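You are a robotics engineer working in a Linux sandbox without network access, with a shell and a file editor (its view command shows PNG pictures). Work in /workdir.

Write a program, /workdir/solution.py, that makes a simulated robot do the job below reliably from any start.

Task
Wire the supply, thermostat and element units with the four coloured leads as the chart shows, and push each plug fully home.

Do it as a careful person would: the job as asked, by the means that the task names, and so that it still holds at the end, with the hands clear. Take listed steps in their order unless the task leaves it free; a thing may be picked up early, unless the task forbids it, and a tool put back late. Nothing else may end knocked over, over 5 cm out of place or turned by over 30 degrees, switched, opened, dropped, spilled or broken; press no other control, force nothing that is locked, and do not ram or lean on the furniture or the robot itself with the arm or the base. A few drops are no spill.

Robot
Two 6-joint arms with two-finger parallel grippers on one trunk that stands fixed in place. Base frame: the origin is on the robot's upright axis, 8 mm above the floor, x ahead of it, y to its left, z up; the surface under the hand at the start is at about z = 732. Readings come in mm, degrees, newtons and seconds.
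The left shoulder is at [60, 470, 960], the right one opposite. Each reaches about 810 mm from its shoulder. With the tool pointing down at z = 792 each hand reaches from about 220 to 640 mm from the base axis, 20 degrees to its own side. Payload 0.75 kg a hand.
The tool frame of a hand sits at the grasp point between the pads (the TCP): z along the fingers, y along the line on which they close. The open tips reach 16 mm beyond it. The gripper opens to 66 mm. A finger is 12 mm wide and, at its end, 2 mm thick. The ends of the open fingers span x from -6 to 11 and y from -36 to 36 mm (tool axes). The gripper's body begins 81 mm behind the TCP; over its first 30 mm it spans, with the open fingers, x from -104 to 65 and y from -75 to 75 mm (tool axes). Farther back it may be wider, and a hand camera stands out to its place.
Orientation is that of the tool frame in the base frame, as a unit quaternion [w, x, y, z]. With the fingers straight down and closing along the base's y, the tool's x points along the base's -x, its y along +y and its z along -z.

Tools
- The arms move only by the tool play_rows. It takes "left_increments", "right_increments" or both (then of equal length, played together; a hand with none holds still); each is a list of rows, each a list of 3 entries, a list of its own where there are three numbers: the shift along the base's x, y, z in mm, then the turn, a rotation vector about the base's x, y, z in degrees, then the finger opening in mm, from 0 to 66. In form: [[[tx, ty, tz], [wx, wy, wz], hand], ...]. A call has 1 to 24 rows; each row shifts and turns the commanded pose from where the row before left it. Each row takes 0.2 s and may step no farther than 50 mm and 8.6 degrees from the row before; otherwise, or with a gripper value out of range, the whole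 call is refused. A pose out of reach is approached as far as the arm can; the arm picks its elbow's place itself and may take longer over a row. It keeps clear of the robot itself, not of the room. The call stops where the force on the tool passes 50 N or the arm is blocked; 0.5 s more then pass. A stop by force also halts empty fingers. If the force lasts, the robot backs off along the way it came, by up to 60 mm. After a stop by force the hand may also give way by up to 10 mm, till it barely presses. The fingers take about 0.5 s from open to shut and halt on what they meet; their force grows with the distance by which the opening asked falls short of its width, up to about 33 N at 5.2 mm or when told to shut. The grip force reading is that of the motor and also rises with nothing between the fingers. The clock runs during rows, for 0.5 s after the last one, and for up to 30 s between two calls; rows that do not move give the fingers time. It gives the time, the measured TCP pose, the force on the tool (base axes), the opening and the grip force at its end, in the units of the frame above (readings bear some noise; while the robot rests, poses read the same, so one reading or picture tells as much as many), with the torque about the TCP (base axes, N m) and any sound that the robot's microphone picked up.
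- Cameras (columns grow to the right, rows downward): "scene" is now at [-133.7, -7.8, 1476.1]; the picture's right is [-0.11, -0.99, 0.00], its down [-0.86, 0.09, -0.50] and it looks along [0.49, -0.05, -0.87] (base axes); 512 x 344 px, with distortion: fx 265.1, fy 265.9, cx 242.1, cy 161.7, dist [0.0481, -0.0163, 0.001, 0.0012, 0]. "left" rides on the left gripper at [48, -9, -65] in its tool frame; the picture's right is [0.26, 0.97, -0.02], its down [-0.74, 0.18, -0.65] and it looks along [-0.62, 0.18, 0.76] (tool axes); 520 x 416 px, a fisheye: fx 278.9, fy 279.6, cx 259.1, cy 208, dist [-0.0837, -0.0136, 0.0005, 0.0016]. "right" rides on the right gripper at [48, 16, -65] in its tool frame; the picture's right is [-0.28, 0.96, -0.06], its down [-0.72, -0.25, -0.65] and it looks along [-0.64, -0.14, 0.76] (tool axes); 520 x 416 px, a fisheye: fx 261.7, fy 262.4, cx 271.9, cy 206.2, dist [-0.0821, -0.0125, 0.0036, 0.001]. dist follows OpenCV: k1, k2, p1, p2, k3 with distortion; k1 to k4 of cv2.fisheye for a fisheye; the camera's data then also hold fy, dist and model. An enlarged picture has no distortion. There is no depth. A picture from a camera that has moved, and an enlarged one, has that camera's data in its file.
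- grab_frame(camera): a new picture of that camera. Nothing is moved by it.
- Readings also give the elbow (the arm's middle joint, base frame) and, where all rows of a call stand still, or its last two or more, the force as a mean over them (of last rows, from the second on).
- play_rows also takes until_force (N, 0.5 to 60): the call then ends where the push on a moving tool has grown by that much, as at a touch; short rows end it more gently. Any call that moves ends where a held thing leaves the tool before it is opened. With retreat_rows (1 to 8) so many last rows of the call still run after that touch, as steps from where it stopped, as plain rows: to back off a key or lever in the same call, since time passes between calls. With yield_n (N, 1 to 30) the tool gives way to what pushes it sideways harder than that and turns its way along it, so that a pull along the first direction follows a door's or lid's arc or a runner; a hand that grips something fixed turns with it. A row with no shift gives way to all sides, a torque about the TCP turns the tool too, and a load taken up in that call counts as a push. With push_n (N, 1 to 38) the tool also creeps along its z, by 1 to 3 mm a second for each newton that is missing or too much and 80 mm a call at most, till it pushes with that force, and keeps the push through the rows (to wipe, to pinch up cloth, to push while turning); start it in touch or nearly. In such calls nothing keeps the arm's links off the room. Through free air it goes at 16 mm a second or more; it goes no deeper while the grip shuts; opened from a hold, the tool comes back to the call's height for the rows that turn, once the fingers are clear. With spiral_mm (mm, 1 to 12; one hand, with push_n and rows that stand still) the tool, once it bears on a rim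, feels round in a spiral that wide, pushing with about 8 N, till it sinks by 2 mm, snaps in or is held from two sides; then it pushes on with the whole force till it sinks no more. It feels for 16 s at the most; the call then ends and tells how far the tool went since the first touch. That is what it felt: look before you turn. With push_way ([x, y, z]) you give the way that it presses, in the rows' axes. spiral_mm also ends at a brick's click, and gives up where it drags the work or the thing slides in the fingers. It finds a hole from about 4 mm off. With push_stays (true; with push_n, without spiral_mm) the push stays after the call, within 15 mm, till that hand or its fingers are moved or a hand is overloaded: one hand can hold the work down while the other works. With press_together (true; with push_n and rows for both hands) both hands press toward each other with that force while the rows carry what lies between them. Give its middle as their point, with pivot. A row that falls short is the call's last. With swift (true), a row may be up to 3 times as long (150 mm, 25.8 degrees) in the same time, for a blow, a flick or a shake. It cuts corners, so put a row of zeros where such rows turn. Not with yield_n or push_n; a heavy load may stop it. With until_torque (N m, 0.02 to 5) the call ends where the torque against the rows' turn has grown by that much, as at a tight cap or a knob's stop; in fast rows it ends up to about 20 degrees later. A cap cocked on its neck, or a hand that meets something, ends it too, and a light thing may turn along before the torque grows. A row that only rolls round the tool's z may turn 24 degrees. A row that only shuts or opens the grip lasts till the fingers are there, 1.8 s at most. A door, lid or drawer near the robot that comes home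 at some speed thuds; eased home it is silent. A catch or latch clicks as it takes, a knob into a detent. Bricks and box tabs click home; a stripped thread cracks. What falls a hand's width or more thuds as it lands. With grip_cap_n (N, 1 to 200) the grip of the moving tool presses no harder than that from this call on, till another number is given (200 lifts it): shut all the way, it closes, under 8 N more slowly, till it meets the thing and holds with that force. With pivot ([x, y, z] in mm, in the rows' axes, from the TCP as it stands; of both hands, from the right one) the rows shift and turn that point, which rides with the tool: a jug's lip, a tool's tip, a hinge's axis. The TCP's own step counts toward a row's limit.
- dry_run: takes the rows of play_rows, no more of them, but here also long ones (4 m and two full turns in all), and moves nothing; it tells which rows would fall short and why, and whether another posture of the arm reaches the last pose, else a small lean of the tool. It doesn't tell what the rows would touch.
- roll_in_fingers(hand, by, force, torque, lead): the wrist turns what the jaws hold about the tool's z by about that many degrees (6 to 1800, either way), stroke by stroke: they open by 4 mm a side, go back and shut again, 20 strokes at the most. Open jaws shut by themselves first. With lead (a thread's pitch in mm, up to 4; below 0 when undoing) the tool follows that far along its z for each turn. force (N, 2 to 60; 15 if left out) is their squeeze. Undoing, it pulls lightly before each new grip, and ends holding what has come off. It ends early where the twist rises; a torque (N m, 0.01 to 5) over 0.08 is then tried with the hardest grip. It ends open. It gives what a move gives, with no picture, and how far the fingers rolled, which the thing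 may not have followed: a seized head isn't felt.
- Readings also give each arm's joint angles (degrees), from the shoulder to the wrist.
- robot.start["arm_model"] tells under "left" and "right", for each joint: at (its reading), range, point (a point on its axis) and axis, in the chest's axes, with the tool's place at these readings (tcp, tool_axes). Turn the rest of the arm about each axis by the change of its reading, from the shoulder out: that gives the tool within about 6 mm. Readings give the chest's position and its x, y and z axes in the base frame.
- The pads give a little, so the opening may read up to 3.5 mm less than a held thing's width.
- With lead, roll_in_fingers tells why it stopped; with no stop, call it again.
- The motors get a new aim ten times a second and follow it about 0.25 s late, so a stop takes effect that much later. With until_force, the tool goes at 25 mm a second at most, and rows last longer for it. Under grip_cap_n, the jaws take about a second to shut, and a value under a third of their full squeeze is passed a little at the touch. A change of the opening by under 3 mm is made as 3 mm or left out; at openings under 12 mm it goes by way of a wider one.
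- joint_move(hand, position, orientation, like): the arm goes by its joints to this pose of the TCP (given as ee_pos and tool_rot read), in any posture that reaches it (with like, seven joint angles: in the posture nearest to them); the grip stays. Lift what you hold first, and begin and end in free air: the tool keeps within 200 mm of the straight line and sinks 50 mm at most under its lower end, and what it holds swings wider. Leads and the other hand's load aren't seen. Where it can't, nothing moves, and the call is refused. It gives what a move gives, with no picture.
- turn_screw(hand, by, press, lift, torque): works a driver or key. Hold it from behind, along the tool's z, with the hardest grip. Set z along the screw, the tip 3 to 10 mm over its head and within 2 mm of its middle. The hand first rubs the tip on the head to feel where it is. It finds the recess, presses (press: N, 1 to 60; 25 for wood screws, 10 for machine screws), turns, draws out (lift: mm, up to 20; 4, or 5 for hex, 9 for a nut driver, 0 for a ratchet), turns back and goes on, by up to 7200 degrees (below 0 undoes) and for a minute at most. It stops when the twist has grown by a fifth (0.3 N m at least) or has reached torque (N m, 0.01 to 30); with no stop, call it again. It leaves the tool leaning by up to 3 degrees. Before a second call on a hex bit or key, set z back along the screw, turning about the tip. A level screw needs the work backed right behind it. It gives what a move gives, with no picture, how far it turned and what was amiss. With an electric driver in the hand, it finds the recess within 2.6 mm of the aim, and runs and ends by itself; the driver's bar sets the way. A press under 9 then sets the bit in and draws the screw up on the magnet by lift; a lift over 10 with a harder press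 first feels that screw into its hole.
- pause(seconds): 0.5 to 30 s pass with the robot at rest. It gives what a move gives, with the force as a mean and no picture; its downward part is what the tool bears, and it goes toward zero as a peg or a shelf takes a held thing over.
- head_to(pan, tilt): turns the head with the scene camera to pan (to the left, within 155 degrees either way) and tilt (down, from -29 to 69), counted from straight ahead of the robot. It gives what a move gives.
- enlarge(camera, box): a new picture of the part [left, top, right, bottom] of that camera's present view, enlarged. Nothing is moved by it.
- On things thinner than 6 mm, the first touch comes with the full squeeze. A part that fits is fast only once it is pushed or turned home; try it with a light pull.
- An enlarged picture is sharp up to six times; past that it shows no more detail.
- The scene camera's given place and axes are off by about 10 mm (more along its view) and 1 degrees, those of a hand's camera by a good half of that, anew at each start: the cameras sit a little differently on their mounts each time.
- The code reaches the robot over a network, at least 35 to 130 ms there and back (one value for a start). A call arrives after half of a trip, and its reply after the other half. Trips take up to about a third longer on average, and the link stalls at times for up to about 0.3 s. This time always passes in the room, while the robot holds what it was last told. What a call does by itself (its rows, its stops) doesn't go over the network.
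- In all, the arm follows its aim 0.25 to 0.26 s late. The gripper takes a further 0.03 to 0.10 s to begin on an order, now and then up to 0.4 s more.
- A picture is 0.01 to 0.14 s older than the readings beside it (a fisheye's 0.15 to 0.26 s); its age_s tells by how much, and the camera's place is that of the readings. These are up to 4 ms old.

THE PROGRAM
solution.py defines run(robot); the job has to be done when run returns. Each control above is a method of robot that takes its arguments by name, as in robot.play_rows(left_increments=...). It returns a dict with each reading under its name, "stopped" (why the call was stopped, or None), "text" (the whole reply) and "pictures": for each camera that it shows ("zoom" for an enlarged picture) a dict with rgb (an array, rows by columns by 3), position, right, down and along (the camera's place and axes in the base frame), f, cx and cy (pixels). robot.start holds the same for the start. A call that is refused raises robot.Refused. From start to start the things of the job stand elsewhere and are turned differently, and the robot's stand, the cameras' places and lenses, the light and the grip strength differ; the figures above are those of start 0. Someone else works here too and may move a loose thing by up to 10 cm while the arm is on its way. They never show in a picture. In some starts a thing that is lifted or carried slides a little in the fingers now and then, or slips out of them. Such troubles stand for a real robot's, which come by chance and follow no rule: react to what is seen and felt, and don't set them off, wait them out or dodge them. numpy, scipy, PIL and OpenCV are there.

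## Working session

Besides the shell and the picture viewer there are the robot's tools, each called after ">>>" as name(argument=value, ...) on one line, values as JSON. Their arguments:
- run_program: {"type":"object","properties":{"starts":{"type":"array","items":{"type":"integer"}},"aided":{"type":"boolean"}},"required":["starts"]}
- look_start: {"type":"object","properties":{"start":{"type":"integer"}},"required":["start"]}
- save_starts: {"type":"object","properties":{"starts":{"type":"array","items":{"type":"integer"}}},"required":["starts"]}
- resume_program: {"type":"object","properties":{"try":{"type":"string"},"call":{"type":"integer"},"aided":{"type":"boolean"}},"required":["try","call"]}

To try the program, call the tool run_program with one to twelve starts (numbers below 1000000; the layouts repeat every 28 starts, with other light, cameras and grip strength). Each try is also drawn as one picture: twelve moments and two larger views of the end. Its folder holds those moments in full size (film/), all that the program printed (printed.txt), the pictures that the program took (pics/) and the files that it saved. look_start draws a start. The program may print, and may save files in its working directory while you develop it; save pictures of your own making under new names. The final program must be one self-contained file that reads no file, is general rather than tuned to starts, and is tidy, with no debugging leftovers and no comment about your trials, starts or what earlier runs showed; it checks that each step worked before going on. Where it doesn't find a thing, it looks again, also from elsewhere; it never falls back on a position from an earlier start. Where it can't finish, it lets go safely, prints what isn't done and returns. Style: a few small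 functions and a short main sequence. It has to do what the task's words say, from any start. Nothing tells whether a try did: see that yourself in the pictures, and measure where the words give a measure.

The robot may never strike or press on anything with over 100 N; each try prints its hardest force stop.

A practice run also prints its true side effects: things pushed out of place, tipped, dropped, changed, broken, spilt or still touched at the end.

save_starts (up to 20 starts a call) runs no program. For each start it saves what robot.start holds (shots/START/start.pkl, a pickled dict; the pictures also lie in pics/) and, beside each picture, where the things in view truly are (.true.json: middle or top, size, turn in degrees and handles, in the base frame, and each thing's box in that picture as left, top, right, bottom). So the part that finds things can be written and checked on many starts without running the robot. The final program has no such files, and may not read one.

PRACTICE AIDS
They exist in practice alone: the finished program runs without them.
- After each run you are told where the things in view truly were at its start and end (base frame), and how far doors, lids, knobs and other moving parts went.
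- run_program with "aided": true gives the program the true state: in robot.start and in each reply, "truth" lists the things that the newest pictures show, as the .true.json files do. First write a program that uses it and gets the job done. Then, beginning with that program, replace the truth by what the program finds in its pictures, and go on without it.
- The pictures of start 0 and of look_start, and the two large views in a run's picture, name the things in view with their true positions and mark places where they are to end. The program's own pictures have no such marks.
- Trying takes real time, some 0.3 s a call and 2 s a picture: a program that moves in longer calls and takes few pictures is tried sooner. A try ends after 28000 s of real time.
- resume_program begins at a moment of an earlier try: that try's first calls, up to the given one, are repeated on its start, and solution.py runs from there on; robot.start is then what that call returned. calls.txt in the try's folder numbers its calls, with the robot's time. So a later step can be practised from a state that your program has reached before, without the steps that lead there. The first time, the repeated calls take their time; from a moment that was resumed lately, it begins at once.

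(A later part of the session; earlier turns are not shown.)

```bash
cd /workdir && wc -l src/*.py && cat src/10_core.py
```

```text
  302 src/10_core.py
  150 src/20_rig.py
  131 src/30_plug.py
   90 src/40_table.py
  211 src/50_plan.py
  256 src/60_act.py
 1140 total
"""Wire the supply, thermostat and element units with the four leads as the chart shows.

Lengths are in mm, angles in degrees, forces in newtons; a pose is a 4 x 4 matrix.
"""
import itertools
from collections import namedtuple

import cv2
import numpy as np
from numpy.linalg import inv, norm
from scipy.ndimage import gaussian_filter
from scipy.optimize import least_squares, linear_sum_assignment
from scipy.sparse.csgraph import dijkstra, minimum_spanning_tree
from scipy.spatial.transform import Rotation


class Setback(Exception):
    """A step did not come out as meant."""


# ---------------------------------------------------------------- geometry

def pose(position=(0, 0, 0), axes=np.eye(3)):
    result = np.eye(4)
    result[:3, :3], result[:3, 3] = axes, position
    return result


def shift(x=0.0, y=0.0, z=0.0):
    return pose((x, y, z))


def turn(axis, angle):
    """The pose that turns about axis 0, 1 or 2."""
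    a, b = (axis + 1) % 3, (axis + 2) % 3
    result = np.eye(4)
    result[a, a] = result[b, b] = np.cos(np.radians(angle))
    result[b, a] = np.sin(np.radians(angle))
    result[a, b] = -result[b, a]
    return result


def nudge(values):
    """The pose of a shift and a rotation vector."""
    return pose(values[:3], cv2.Rodrigues(np.radians(values[3:6]))[0])


def difference(to, start):
    """The shift and rotation vector, in base axes, that lead from one pose to another."""
    spin = Rotation.from_matrix(to[:3, :3] @ start[:3, :3].T).as_rotvec(degrees=True)
    return np.r_[to[:3, 3] - start[:3, 3], spin]


def apply(frame, points):
    return np.asarray(points, float) @ frame[:3, :3].T + frame[:3, 3]


def heading(vector):
    return np.degrees(np.arctan2(vector[1], vector[0]))


def lattice(xs, ys, zs):
    """All points with these coordinates; an axis with one value is left out of the shape."""
    return np.stack(np.meshgrid(xs, ys, zs, indexing="ij"), -1).squeeze().astype(float)


# ---------------------------------------------------------------- arm kinematics

JOINT_AXES = (2, 1, 1, 2, 1, 2)
LINKS = [shift(), shift(59.5, 0, 300), shift(z=200), shift(z=100), shift(z=104.7), shift(z=95)]
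UPPER_ARM, ELBOW_OFFSET, FOREARM, HAND = 305.84, 11.218, 300.0, 199.7
REACH = 598.0                                          # shoulder to wrist
STIFFNESS = np.array([1.5, 3.0, 3.0, 1.5, 1.5, 0.6])   # N m a degree
PLAY = np.array([0.10, 0.75, 0.38, 0.06, 0.2, 0.08])   # lead of the aim that overcomes friction
BIAS = np.array([0, -0.25, -0.05, 0, 0, 0])            # lead of the aim in the middle of that play


def forward(shoulder, joints):
    """The tool's pose, and its Jacobian in metres and radians."""
    frame, origins, axes = pose(shoulder), [], []
    for axis, angle, link in zip(JOINT_AXES, joints, LINKS):
        origins.append(frame[:3, 3])
        axes.append(frame[:3, axis])
        frame = frame @ turn(axis, angle) @ link
    return frame, np.hstack([np.cross(axes, frame[:3, 3] - origins) / 1000, axes]).T


def wrist_of(tool):
    return tool[:3, 3] - HAND * tool[:3, 2]


def inverse(shoulder, tool):
    """The elbow-up joint angles for a pose of the tool."""
    wrist = wrist_of(tool) - shoulder
    span = min(norm(wrist), UPPER_ARM + FOREARM - 0.01)
    slope = np.degrees(np.arccos(wrist[2] / norm(wrist)))
    lift, drop = (np.degrees(np.arccos((a * a + span * span - b * b) / (2 * a * span)))
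                  for a, b in ((UPPER_ARM, FOREARM), (FOREARM, UPPER_ARM)))
    upper, fore = slope - lift - ELBOW_OFFSET, slope + drop
    hand = (turn(2, heading(wrist)) @ turn(1, fore)).T @ tool
    return np.array([heading(wrist), upper, fore - upper, heading(hand[:, 2]),
                     np.degrees(np.arccos(hand[2, 2])), heading([-hand[2, 0], hand[2, 1]])])


# ---------------------------------------------------------------- cameras

class Picture:
    """An enlarged picture, which has no distortion, and where it was taken from."""

    def __init__(self, data, camera):
        self.rgb, self.focus, self.centre = data["rgb"], data["f"], (data["cx"], data["cy"])
        self.camera, self.joints, self.read = camera, camera.joints(), camera_pose(data)
        self.pose = camera.corrected(self.read, self.joints, camera.errors)

    def project(self, points, place=None):
        local = apply(inv(self.pose if place is None else place), points)
        return local[..., :2] / np.maximum(local[..., 2:], 1) * self.focus + self.centre

    def zoom(self, place):
        """Pixels a millimetre at a pose."""
        return self.focus / norm((place - self.pose)[:3, 3])

    def sample(self, image, points):
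        """The values of an image of this picture at a two-dimensional array of points."""
        pixels = self.project(points).astype(np.float32)
        return cv2.remap(image, pixels[..., 0], pixels[..., 1], cv2.INTER_LINEAR)

    def grey(self):
        return cv2.cvtColor(self.rgb, cv2.COLOR_RGB2GRAY).astype(np.float32)


def camera_pose(data):
    axes = Rotation.from_matrix(np.c_[data["right"], data["down"], data["along"]])
    return pose(data["position"], axes.as_matrix())


class Head:
    """The scene camera; its errors are those of its place on the mount."""
    spread = np.array([8, 8, 14, 1, 1, 1.0])

    def __init__(self, robot):
        self.robot, self.name, self.errors = robot, "scene", np.zeros(6)
        robot.head_to(pan=0, tilt=50)
        self.lens = robot.grab_frame(camera="scene")["pictures"]["scene"]

    def joints(self):
        return None

    def corrected(self, read, joints, errors):
        return read @ nudge(errors)

    def eye(self):
        return self.corrected(camera_pose(self.lens), None, self.errors)


def frame_pixels(camera, points):
    """Where points lie in a camera's whole, distorted view."""
    local, lens = apply(inv(camera.eye()), np.reshape(points, (-1, 3))), camera.lens
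    aside = norm(local[:, :2], axis=1, keepdims=True) + 1e-9
    angle = np.minimum(np.arctan2(aside, local[:, 2:]), 0.95)
    radius = angle if lens.get("model") == "fisheye" else np.tan(angle)
    radius = radius * (1 + lens.get("dist", [0])[0] * radius ** 2)
    return local[:, :2] / aside * radius * lens["f"] + (lens["cx"], lens["cy"])


def look(camera, points):
    """A picture enlarged on these points."""
    pixels, size = frame_pixels(camera, points), np.array(camera.lens["rgb"].shape[1::-1])
    low = np.clip(pixels.min(0), 0, size - 30)
    high = np.clip(pixels.max(0), low + 30, size)
    reply = camera.robot.enlarge(camera=camera.name, box=[int(v) for v in (*low, *high)])
    return Picture(reply["pictures"]["zoom"], camera)


# ---------------------------------------------------------------- arms

class Arm:
    """An arm and its camera; its errors are six joint offsets and the camera's place."""
    spread = np.array([0.7, 0.7, 0.7, 2.5, 2.5, 2.5, 5, 5, 5, 0.5, 0.5, 0.5])

    def __init__(self, robot, name):
        self.robot, self.name, self.reply = robot, name, robot.start
        self.side = 1 if name == "left" else -1
        self.shoulder = np.add(robot.start["arm_model"][name]["point"][1],
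                               robot.start["chest position"])
        self.lens = robot.grab_frame(camera=name)["pictures"][name]
        self.mount = inv(self.reading()) @ camera_pose(self.lens)
        self.errors, self.opening = np.zeros(12), 66.0
        self.aim, self.trim = self.reading(), np.zeros(3)

    def value(self, key):
        return np.array(self.reply[f"{self.name}_{key}"], float)

    def reading(self):
        return pose(self.value("ee_pos"),
                    Rotation.from_quat(np.roll(self.value("tool_rot"), -1)).as_matrix())

    def joints(self):
        return inverse(self.shoulder, self.reading())

    def tool(self):
        """Where the tool truly is."""
        return forward(self.shoulder, self.joints() + self.errors[:6])[0]

    def corrected(self, read, joints, errors):
        true, told = (forward(self.shoulder, q)[0] for q in (joints + errors[:6], joints))
        return true @ inv(told) @ read @ nudge(errors[6:])

    def eye(self):
        return self.tool() @ self.mount @ nudge(self.errors[6:])

    def aim_for(self, goal, way=None, push=0.0):
        """The pose to command for a true one: it leads by what friction and the push take up."""
        wanted = inverse(self.shoulder, goal) - self.errors[:6]
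        travel, give = wanted - self.joints(), 0
        if way is not None:
            jacobian = forward(self.shoulder, wanted)[1]
            travel = np.degrees(np.linalg.solve(jacobian, np.r_[way * 0.005, 0, 0, 0]))
            give = jacobian[:3].T @ way * push / STIFFNESS
        return forward(self.shoulder, wanted + BIAS + PLAY * np.clip(travel / 0.1, -1, 1) + give)[0]

    def move(self, goal, opening=None, step=30.0):
        """Go to a true pose through free air."""
        self.opening = self.opening if opening is None else opening
        poses = self.path(self.aim_for(goal), step)
        self.play(poses + poses[-1:] * 2)
        drift = nudge(0.5 * difference(self.felt_aim(), self.aim))
        self.aim = pose(self.aim[:3, 3] + drift[:3, 3], (drift @ self.aim)[:3, :3])
        self.trim = np.zeros(3)

    def advance(self, goal, way, push=0.0):
        """Take one short step to a true pose, pushing along its way."""
        self.play(self.path(shift(*self.trim) @ self.aim_for(goal, way, push), 8))

    def glide(self, goal, way, length):
        """Come to a true pose along a straight way, steering by the readings."""
        for left in np.linspace(length, 0, 1 + round(length / 2.5)):
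            stage = shift(*-way * left) @ goal
            self.advance(stage, way)
            self.trim += 0.55 * np.clip(difference(stage, self.tool())[:3], -4, 4)

    def relax(self):
        """Stop pressing on anything."""
        self.play(self.path(forward(self.shoulder, self.joints() + BIAS)[0], 12))

    def grip(self, opening):
        self.opening = opening
        self.play([self.aim] * 2)
        return float(self.value("width"))

    def swing(self, start, end):
        """The turn about the vertical between two poses, the way round that the joints allow."""
        return (inverse(self.shoulder, end) - inverse(self.shoulder, start)) @ (1, 0, 0, 0, 0, -1)

    def path(self, end, step):
        """Poses on a straight line from the aim."""
        swing = self.swing(self.aim, end)
        change = difference(end, pose(self.aim[:3, 3], (turn(2, swing) @ self.aim)[:3, :3]))
        rest = turn(2, -swing)[:3, :3] @ change[3:]
        count = 1 + int(max(norm(change[:3]) / step, norm(rest + (0, 0, swing)) / 7.5))
        poses = []
        for part in np.arange(1, count + 1) / count:
            tool = turn(2, swing * part) @ nudge(np.r_[0, 0, 0, rest * part]) @ self.aim
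            tool[:3, 3] = self.aim[:3, 3] + change[:3] * part
            wrist = wrist_of(tool) - self.shoulder
            tool[:3, 3] -= wrist * max(0, 1 - (REACH + 6) / norm(wrist))
            poses.append(tool)
        return poses

    def play(self, poses):
        steps = [difference(b, a) for a, b in zip([self.aim] + poses, poses)]
        rows = [[s[:3].tolist(), s[3:].tolist(), float(self.opening)] for s in steps]
        for first in range(0, len(rows), 24):
            self.reply = self.robot.play_rows(**{f"{self.name}_increments": rows[first:first + 24]})
            if self.reply["stopped"] or "out of reach" in self.reply["text"]:
                self.aim = self.reading()
                raise Setback(self.reply["stopped"] or f"the {self.name} arm fell short")
        self.aim = poses[-1]

    def felt_aim(self):
        """The commanded pose, reckoned from the motors' effort while nothing is touched."""
        tool, jacobian = forward(self.shoulder, self.joints())
        force = self.reply.get(f"{self.name}_mean force", self.value("ft_force"))
        lever = (wrist_of(tool) - tool[:3, 3]) / 1000
        wrench = np.r_[force, np.cross(lever, force) + self.value("moment")]
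        return forward(self.shoulder, self.joints() - jacobian.T @ wrench / STIFFNESS)[0]

    def reaches(self, tool):
        joints = inverse(self.shoulder, tool) - self.errors[:6]
        return (230 < norm(wrist_of(tool) - self.shoulder) < REACH - 8 and abs(joints[3]) < 100
                and 12 < joints[4] < 118 and abs(joints[5]) < 165)


def hand_pose(yaw, tilt, lean=0.0):
    """Fingers down, the camera looking along yaw; tilt swings them ahead, lean to the left."""
    return turn(2, yaw) @ turn(0, lean) @ turn(1, 180 - tilt)


def park(arm):
    arm.move(shift(270, 335 * arm.side, 980) @ hand_pose(0, 0), 40, step=45)
```

```bash
cd /workdir && cat src/50_plan.py
```

```text
# ---------------------------------------------------------------- choosing the next move

PAD = (3.0, 0.0, 12.5)       # the point between the fingertips that comes onto a plug's axis
WIDE, NARROW = 40.0, 23.0    # finger openings for looking and for passing over a plug

# A loose end of a lead: the socket it is meant for, where it is, and its plug's pose if that shows.
End = namedtuple("End", "colour socket place plug")

# A hand takes a lead at spot, gap mm from an end, standing at stance in that spot's frame; direct
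# tells whether the plug goes straight to its socket.
Move = namedtuple("Move", "cost arm spot stance gap end direct")


class Job:
    """What is known about the work and how far it has got."""

    def __init__(self, head, arms):
        self.head, self.arms, self.rig = head, arms, calibrate(head, arms)
        self.wiring = read_chart(head, self.rig)
        self.palette = survey([head, head], self.rig).palette
        self.filled, self.home, self.tried = set(), set(), []


def hand_points(opening):
    """Points on the outside of the gripper, in its tool frame."""
    fingers = [(x, side * (opening / 2 + min(2 + 0.4 * back, 25)), 17 - back)
               for back in (0, 10, 22, 36, 50, 66, 85) for side in (-1, 1)
               for x in (max(-2 - 0.42 * back, -31), min(8 + 0.25 * back, 25))]
    parts = (lattice((-36, 15), np.linspace(-75, 75, 7), -72), lattice(66, (-30, 30), -70),
             lattice((-122, -80), (-35, 0, 35), (-98, -140)))
    return np.vstack([fingers] + [part.reshape(-1, 3) for part in parts])


def fits(job, arm, tool, opening, own=None):
    """Whether an arm reaches a pose with its hand clear of everything but its own socket's plug."""
    def clear(points, low, high):
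        return norm(points - np.clip(points, low, high), axis=1).min() > 2.5

    units, knob = ((0, -238, -50), (110, 238, 54)), ((20, -30, 0), (110, 30, 92))
    chart, shelf = ((100, -300, 0), (400, 300, 400)), ((-90, 350, -50), (400, 900, 400))
    plugs = [((-42, job.rig.places[i] - 8, -8), (0, job.rig.places[i] + 8, 8))
             for i in job.filled - {own}]
    points = apply(tool, hand_points(opening))
    return (arm.reaches(tool) and clear(points, (-300, -700, 778), (198, 700, 842))
            and all(clear(apply(inv(job.rig.frame), points), *box)
                    for box in [units, knob, chart, shelf] + plugs))


def stances():
    """The ways for a hand to stand on a plug, with their costs, the best first."""
    for lean in (0, -8, 8, -15, 15):
        for tilt in (27, 21, 34, 15):
            stance = shift(z=0.5 + abs(lean) / 6) @ hand_pose(0, tilt, lean) @ inv(shift(*PAD))
            yield 2 * abs(lean) + abs(tilt - 27), stance


def squared(stance):
    """A stance after the plug has turned flat against the shut fingers."""
    plug = inv(stance)
    return inv(shift(plug[0, 3], 0, plug[2, 3]) @ turn(1, heading((plug[0, 0], -plug[2, 0]))))


def hover(spot, stance):
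    return spot @ shift(-15, 0, 48) @ stance


def can_take(job, arm, spot, stance):
    return fits(job, arm, spot @ stance, NARROW) and fits(job, arm, hover(spot, stance), WIDE)


def seated(job, socket):
    return job.rig.socket(socket) @ shift(-BODY[0] * job.rig.scale)


def seat(job, arm, socket, stance):
    """The pose of a plug in its socket, rolled as little as lets the arm reach it, or None."""
    for lean, spare in ((0, 25), (8, 25), (15, 20), (21, 12), (27, 4)):
        plug = seated(job, socket) @ turn(0, -lean * arm.side)
        if fits(job, arm, plug @ stance, 20, socket) and arm.reaches(plug @ shift(spare) @ stance):
            return plug
    return None


def direct_moves(job, plug, end):
    """For each arm that can do it, the best way to take a plug straight to its socket."""
    for arm in job.arms:
        for cost, stance in stances():
            held = squared(stance)
            goal = seat(job, arm, end.socket, held) if can_take(job, arm, plug, stance) else None
            if goal is not None and abs(arm.swing(plug @ stance, goal @ held)) < 185:
                yield Move(cost + 60 * abs(goal[2, 1]), arm, plug, stance, 0, end, True)
                break


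def shifting_moves(job, spot, gap, end):
    """For each arm that can do it, the best way to take hold of a lead to lay it elsewhere."""
    skews = (0, -30, 30) if gap else (0,)
    for arm in job.arms:
        for skew, (cost, stance), yaw in itertools.product(skews, stances(), (0, 180)):
            if can_take(job, arm, spot, turn(2, yaw + skew) @ stance):
                cost += yaw / 6 + abs(skew) - 0.05 * arm.side * job.rig.places[end.socket]
                yield Move(cost + 160 + gap / 2, arm, spot, turn(2, yaw + skew) @ stance, gap, end, False)
                break


def anchors(job, colour):
    """The sockets in which a lead already sits."""
    return [job.rig.points[i] for i in job.filled if job.wiring[i] == colour]


def loose_ends(job, plan, colour):
    """The ends of a lead that are in no socket yet."""
    empty = [i for i, name in enumerate(job.wiring) if name == colour and i not in job.filled]
    ends = [(plug[:3, 3], plug) for plug in plan.plugs(colour)[:len(empty)]] if empty else []
    shown = plan.grid[cv2.medianBlur(plan.masks[colour], 5) > 0]
    while len(shown) and len(ends) < len(empty):
        known = anchors(job, colour) + [place for place, _ in ends] + [shown[len(shown) // 2]]
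        points, along = plan.trace(colour, known[0])
        ends.append((points[along.argmax()], None))
    ends.sort(key=lambda end: -end[0][1])
    return [End(colour, socket, *end) for socket, end in zip(empty, ends)]


def cord_spots(job, plan, end):
    """Free pieces of cord that lie on the table, each with the length of lead from an end."""
    points, along = plan.trace(end.colour, end.place)
    free = plan.at(plan.room(end.colour), points) > 11
    for anchor in anchors(job, end.colour):
        free &= along < along[norm(points - anchor, axis=1).argmin()] - 100
    for gap in range(38, 330, 12):
        for point in points[free & (abs(along - gap) < 3)][:1]:
            spot, toward = plan.cord(end.colour, point), points[abs(along - gap + 20).argmin()]
            if spot is not None:
                yield spot @ turn(2, 0 if spot[:3, 0] @ (toward - point) > 0 else 180), gap


def clearance(plan, end, xs, ys, thickness=1):
    """How near other leads come to these points of a plug."""
    return plan.at(plan.room(end.colour, thickness), apply(end.plug, lattice(xs, ys, 0))).min()


def end_moves(job, plan, end):
    """The moves that bring an end of a lead into its socket, or nearer to that."""
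    tugs = (move for spot, gap in cord_spots(job, plan, end)
            for move in shifting_moves(job, spot, gap, end))
    yield from itertools.islice(tugs, 8)
    if end.plug is not None and clearance(plan, end, (-5, 0, 5), (-11, 11), 7) > 2:
        crowding = (8 * max(6 - clearance(plan, end, (-5, 0, 5), (-11, 11)), 0)
                    + 10 * max(4 - clearance(plan, end, range(-20, 32, 2), 0), 0))
        for move in (*direct_moves(job, end.plug, end), *shifting_moves(job, end.plug, 0, end)):
            yield move._replace(cost=move.cost + crowding)


def lead_moves(job, plan, colour):
    """The moves for a lead. A lead that is begun is finished first. Leads near the units go before
    others come to hang over them, and of two ends that one which leaves less slack behind it."""
    ends = loose_ends(job, plan, colour)
    depths = [(job.rig.points[0] - end.place) @ job.rig.way for end in ends]
    for end, other in zip(ends, ends[::-1]):
        waiting = 300 + np.interp(min(depths), (0, 190, 320), (0, 300, 330))
        slack = norm(end.place - other.place) - norm(job.rig.points[end.socket] - other.place)
        for move in end_moves(job, plan, end):
            repeats = sum(earlier.end.colour == colour and norm((move.spot - earlier.spot)[:, 3]) < 15
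                          for earlier in job.tried)
            extra = 0 if end is other else waiting + 0.7 * max(slack + 30, 0)
            yield move._replace(cost=move.cost + extra + 110 * repeats)


def next_move(job, plan):
    moves = [move for colour in job.palette for move in lead_moves(job, plan, colour)]
    return min(moves, key=lambda move: move.cost, default=None)


def layings(job, move):
    """Places at which to lay what a move holds, each with a cost and the plug's pose after it."""
    for x, y in itertools.product(range(-220, -70, 20), range(-260, 261, 20)):
        place = job.rig.frame @ shift(x, y, 7 - SOCKET_HEIGHT)
        if move.gap < 70 and move.end.plug is not None:
            for yaw in range(-150, 181, 30):
                plug = place @ turn(2, yaw)
                way = norm(plug[:3, 3] - move.end.place)
                yield abs(way - 70) / 12 + abs(yaw) / 20, plug @ shift(-move.gap), plug
        else:
            back = move.end.place - place[:3, 3]
            spot = shift(*place[:3, 3]) @ turn(2, heading(back))
            plug = spot @ shift(min(move.gap, norm(back)))
            depth = (job.rig.points[0] - plug[:3, 3]) @ job.rig.way
            yield abs(norm(back) - move.gap - 110) / 5 + abs(depth - 150) / 3, spot, plug


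def resting_place(job, plan, move):
    """Where to lay down what a move has taken, so that its plug comes to lie free and in reach."""
    room, places, second_best = plan.room(move.end.colour), [], []
    for cost, spot, plug in layings(job, move):
        cost += norm(difference(spot, move.spot)[3:]) / 15
        cost -= min(plan.at(room, apply(plug, lattice((-30, -15, 0, 15, 30), 0, 0))).min(), 30)
        for anchor in anchors(job, move.end.colour):
            span = max(norm(job.rig.points[move.end.socket] - anchor) + 30, 240) - move.gap
            cost += 3 * max(norm(spot[:3, 3] - anchor) - max(norm(move.spot[:3, 3] - anchor), span), 0)
        places.append((cost, spot, plug))
    for _, spot, plug in sorted(places, key=lambda place: place[0]):
        if (can_take(job, move.arm, spot, move.stance)
                and abs(move.arm.swing(move.spot @ move.stance, spot @ move.stance)) < 185):
            second_best.append(spot)
            if move.gap >= 70 or move.end.plug is None or all(
                    any(direct_moves(job, shift(y=y) @ plug @ turn(2, yaw), move.end))
                    for y, yaw in itertools.product((-15, 15), (-25, 25))):
                return spot
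    return (second_best + [move.spot])[0]
```

```bash
cd /workdir && cat src/60_act.py
```

```text
# ---------------------------------------------------------------- handling the leads

TRAVEL_HEIGHT, CARRY_HEIGHT = 175.0, 92.0   # of the tool above the table
PUSH_LIMIT = 26.0
SEARCH = [(0, 0)] * 3 + [(radius * np.sin(angle), radius * np.cos(angle))
                         for radius, count in ((1.6, 6), (3.2, 8))
                         for angle in np.linspace(np.pi, -np.pi, count, endpoint=False)]


def at_height(job, tool, height):
    return shift(z=job.rig.table + height - tool[2, 3]) @ tool


def see_plug(job, picture, colour, guess, spread):
    """The exact pose of a plug that a picture shows near a guess, or None."""
    shade = tint(picture, tuned(job.palette, colour, picture, guess)[colour])
    plug, match = fit_plug(picture, shade, guess, np.array(spread, float), job.rig.scale)
    return plug if match > 0.28 else None


def see_cord(job, picture, colour, guess):
    """The exact pose of a piece of cord that a picture shows near a guess, or None."""
    grid = apply(guess, lattice(np.arange(-40, 41), np.arange(-40, 41), -4))
    palette = tuned(job.palette, colour, picture, guess)
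    cord = Plan(grid, table_colours(picture, job.rig, grid), palette).cord(colour, guess[:3, 3])
    return None if cord is None else cord @ turn(2, 180 * (cord[:, 0] @ guess[:, 0] < 0))


def locate(job, move):
    """Where the plug or cord lies now, as the hand's camera sees it from just above."""
    picture = look(move.arm, apply(move.spot, lattice((-42, 42), (-32, 32), 0)))
    spot = (see_cord(job, picture, move.end.colour, move.spot) if move.gap else
            see_plug(job, picture, move.end.colour, move.spot, (4, 4, 0.8, 8, 5, 10)))
    if spot is None or np.any(abs(difference(spot, move.spot))[[0, 1, 5]] > (14, 14, 30)):
        raise Setback(f"the {move.end.colour} lead no longer lies where it was seen")
    height = job.rig.table + (5 if move.gap else 7)
    return shift(*spot[:2, 3], height) @ turn(2, heading(spot[:, 0]))


def close_on(job, arm, tool, opening):
    """Lower the open fingers to a pose and shut them; give the width of what they hold."""
    arm.move(shift(z=19) @ tool, opening)
    arm.glide(tool, np.array([0, 0, -1.0]), 12.5)
    return arm.grip(0) / job.rig.scale


def take(job, move):
    """Grip a plug or a cord; a plug is gripped anew, higher up, if more than it was caught."""
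    arm, above = move.arm, hover(move.spot, move.stance)
    arm.move(at_height(job, above, TRAVEL_HEIGHT), WIDE, step=45)
    arm.move(above)
    tool = locate(job, move) @ move.stance
    width = close_on(job, arm, tool, 15 + 12 * abs(move.stance[0, 1]) if move.gap else NARROW)
    if not move.gap and width > 13.6:
        arm.grip(NARROW)
        width = close_on(job, arm, shift(z=3.5) @ tool, NARROW)
    if not (width < 4.5 if move.gap else 11.3 < width < 14.9):
        arm.grip(NARROW)
        raise Setback("the fingers did not close on what they should")


def draw_out(job, plan, move):
    """Draw a gripped plug back from under any cord that lies across it."""
    if not move.gap and clearance(plan, move.end, range(0, 34, 2), 0) < 3:
        tool = shift(*move.spot[:3, :3] @ (-36, 0, 4)) @ move.arm.tool()
        if fits(job, move.arm, tool, NARROW):
            move.arm.move(tool, step=10)


def carry(job, arm, goal):
    """Lift what the hand holds over the other cords, and bring it down at a goal."""
    width, tool = arm.value("width"), at_height(job, arm.tool(), CARRY_HEIGHT)
    x, y, _ = apply(inv(job.rig.frame), tool[:3, 3])
    inward = job.rig.frame[:3, :3] @ (min(-75 - x, 0), min(240 - y, 0), 0)
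    stages = [tool] + [shift(*inward) @ tool] * bool(inward.any())
    for stage in stages + [at_height(job, goal, CARRY_HEIGHT), goal]:
        arm.move(stage, step=20)
        if arm.value("width") < 0.5 * width - 0.5:
            raise Setback("the lead slipped from the fingers")


def held_stance(job, arm, colour, stance):
    """How the hand stands on the plug that it holds, as its camera sees it, or None."""
    guess = arm.tool() @ inv(stance)
    picture = look(arm, apply(guess, lattice((-34, 28), (-14, 14), (-11, 11))))
    plug = see_plug(job, picture, colour, guess, (2.5, 0.6, 1.8, 1.5, 8, 0.8))
    return None if plug is None else squared(inv(plug) @ arm.tool())


def push_home(job, arm, goal):
    """Push along the socket, harder while it resists. Give whether it snapped, and its depth."""
    def place():
        return (arm.tool() - goal)[:3] @ tip @ job.rig.frame[:3, :3]

    tip = np.r_[np.add(PAD, 30 * job.rig.way @ goal[:3, :3]), 1]
    face, push, aside, snapped = -PIN * job.rig.scale, 0.0, place()[1:], False
    for _ in range(30):
        depth = place()[0]
        if face + 3.5 < depth < face + 9:
            aside = place()[1:]
        if push > (PUSH_LIMIT if depth > face + 4 else 6) or depth > 5:
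            break
        stage = shift(*job.rig.frame[:3, :3] @ (depth + 2.5, *aside)) @ goal
        try:
            arm.advance(stage, job.rig.way, push)
        except Setback:
            push = np.inf
        if snapped and place()[0] < depth + 0.7:
            break
        snapped = snapped or "snap" in str(arm.reply.get("heard"))
        push += 2.5 * (place()[0] < depth + 1.5)
    return snapped, place()[0] - face


def insert(job, arm, socket, stance):
    """Bring the held plug to its socket, feel for the hole and push; tell whether the pin is in."""
    rig = job.rig
    carry(job, arm, seat(job, arm, socket, stance) @ shift(-45) @ stance)
    for offset in SEARCH:
        stance = held_stance(job, arm, job.wiring[socket], stance)
        plug = None if stance is None else seat(job, arm, socket, stance)
        if plug is None:
            return False
        touch = shift(*rig.frame[:3, :3] @ (-PIN * rig.scale, *offset)) @ plug @ stance
        arm.move(shift(*-20 * rig.way) @ touch)
        arm.glide(touch, rig.way, 15)
        snapped, depth = push_home(job, arm, plug @ stance)
        if snapped:
            job.home.add(socket)
        if snapped or depth > 6:
            job.filled.add(socket)
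        arm.relax()
        if socket in job.filled:
            return True
        arm.move(shift(*-22 * rig.way) @ arm.tool(), step=12)
    return False


def make(job, plan, move):
    """Take a lead's end, and either plug it in or lay it where that can be done next."""
    job.tried.append(move)
    take(job, move)
    draw_out(job, plan, move)
    if not (move.direct and insert(job, move.arm, move.end.socket, squared(move.stance))):
        carry(job, move.arm, shift(z=3) @ resting_place(job, plan, move) @ move.stance)


def press_again(job, socket, plug):
    """Take a plug that is in its socket but not known to be home, and push it on."""
    gap = (seated(job, socket) - plug)[:3, 3] @ job.rig.way
    for (_, stance), arm in itertools.product(stances(), job.arms):
        if fits(job, arm, plug @ stance, NARROW, socket):
            arm.move(at_height(job, plug @ stance, TRAVEL_HEIGHT), NARROW, step=45)
            if close_on(job, arm, plug @ stance, NARROW) < 11.3:
                break
            if push_home(job, arm, shift(*gap * job.rig.way) @ arm.tool())[0] or gap < 0.3:
                job.home.add(socket)
            arm.relax()
            return
    raise Setback(f"the plug in {SOCKET_NAMES[socket]} could not be gripped")


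def withdraw(job, arm):
    """Let go, first lowering what hangs in the air, and clear the view."""
    tool = arm.tool()
    height, depth = tool[2, 3] - job.rig.table, (job.rig.points[0] - tool[:3, 3]) @ job.rig.way
    if height < TRAVEL_HEIGHT + 20:
        if arm.opening < 1 < arm.value("width") and depth > 45 and height > 32:
            arm.move(at_height(job, tool, 26))
        arm.grip(min(arm.value("width") + 10, NARROW))
        arm.move(shift(*-25 * tool[:3, 2]) @ arm.tool(), step=10)
        arm.move(at_height(job, arm.tool(), TRAVEL_HEIGHT), step=45)
        park(arm)


# ---------------------------------------------------------------- the whole job

ROUNDS = 45


def check_sockets(job):
    """Look at the filled sockets; give those whose plugs are not home, with the plugs' poses."""
    proud = {}
    for unit in set(UNIT_PLACES[sorted(job.filled)]):
        sockets, around = np.flatnonzero(UNIT_PLACES == unit), lattice((-60, 0), (-15, 15), (-10, 20))
        picture = look(job.head, [apply(job.rig.socket(i), around) for i in sockets])
        for socket in job.filled.intersection(sockets):
            home = seated(job, socket)
            plug = see_plug(job, picture, job.wiring[socket], home, (5, 0.4, 0.2, 15, 1, 1))
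            if plug is None:
                job.filled.discard(socket)
                job.home.discard(socket)
            elif socket not in job.home or apply(inv(home), plug[:3, 3])[0] < -1.5:
                job.home.discard(socket)
                proud[socket] = plug
    return proud


def survey_by_hands(job):
    """A plan of the table from the hands' cameras, which see it from other sides."""
    for arm in job.arms:
        arm.move(job.rig.frame @ shift(-215, 185 * arm.side, 330) @ hand_pose(0, 4), 66, step=45)
    plan = survey(job.arms[::-1], job.rig, job.palette)
    for arm in job.arms:
        park(arm)
    return plan


def work(job):
    """Do the next thing that is needed; tell whether there was any."""
    for arm in job.arms:
        withdraw(job, arm)
    proud = check_sockets(job)
    if proud:
        press_again(job, *proud.popitem())
        return True
    if len(job.home) == len(job.wiring):
        return False
    plan = survey([job.head] * 2, job.rig, job.palette)
    move = next_move(job, plan)
    if move is None:
        plan = survey_by_hands(job)
        move = next_move(job, plan)
    if move is not None:
        make(job, plan, move)
    return move is not None


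def wire(job, troubles):
    """Work until nothing is left to do, and leave the hands clear."""
    for _ in range(ROUNDS):
        try:
            if not work(job):
                return
        except troubles as trouble:
            print(f"Trying again: {trouble}.")
    for arm in job.arms:
        withdraw(job, arm)
    check_sockets(job)


def run(robot):
    troubles, home = (Setback, robot.Refused), set()
    try:
        arms = [Arm(robot, "left"), Arm(robot, "right")]
        for arm in arms:
            park(arm)
        job = Job(Head(robot), arms)
        home = job.home
        wire(job, troubles)
    except troubles as trouble:
        print(f"Stopped: {trouble}.")
    missing = [name for socket, name in enumerate(SOCKET_NAMES) if socket not in home]
    print(f"Not plugged home: {', '.join(missing)}." if missing else "All eight plugs are home.")
```

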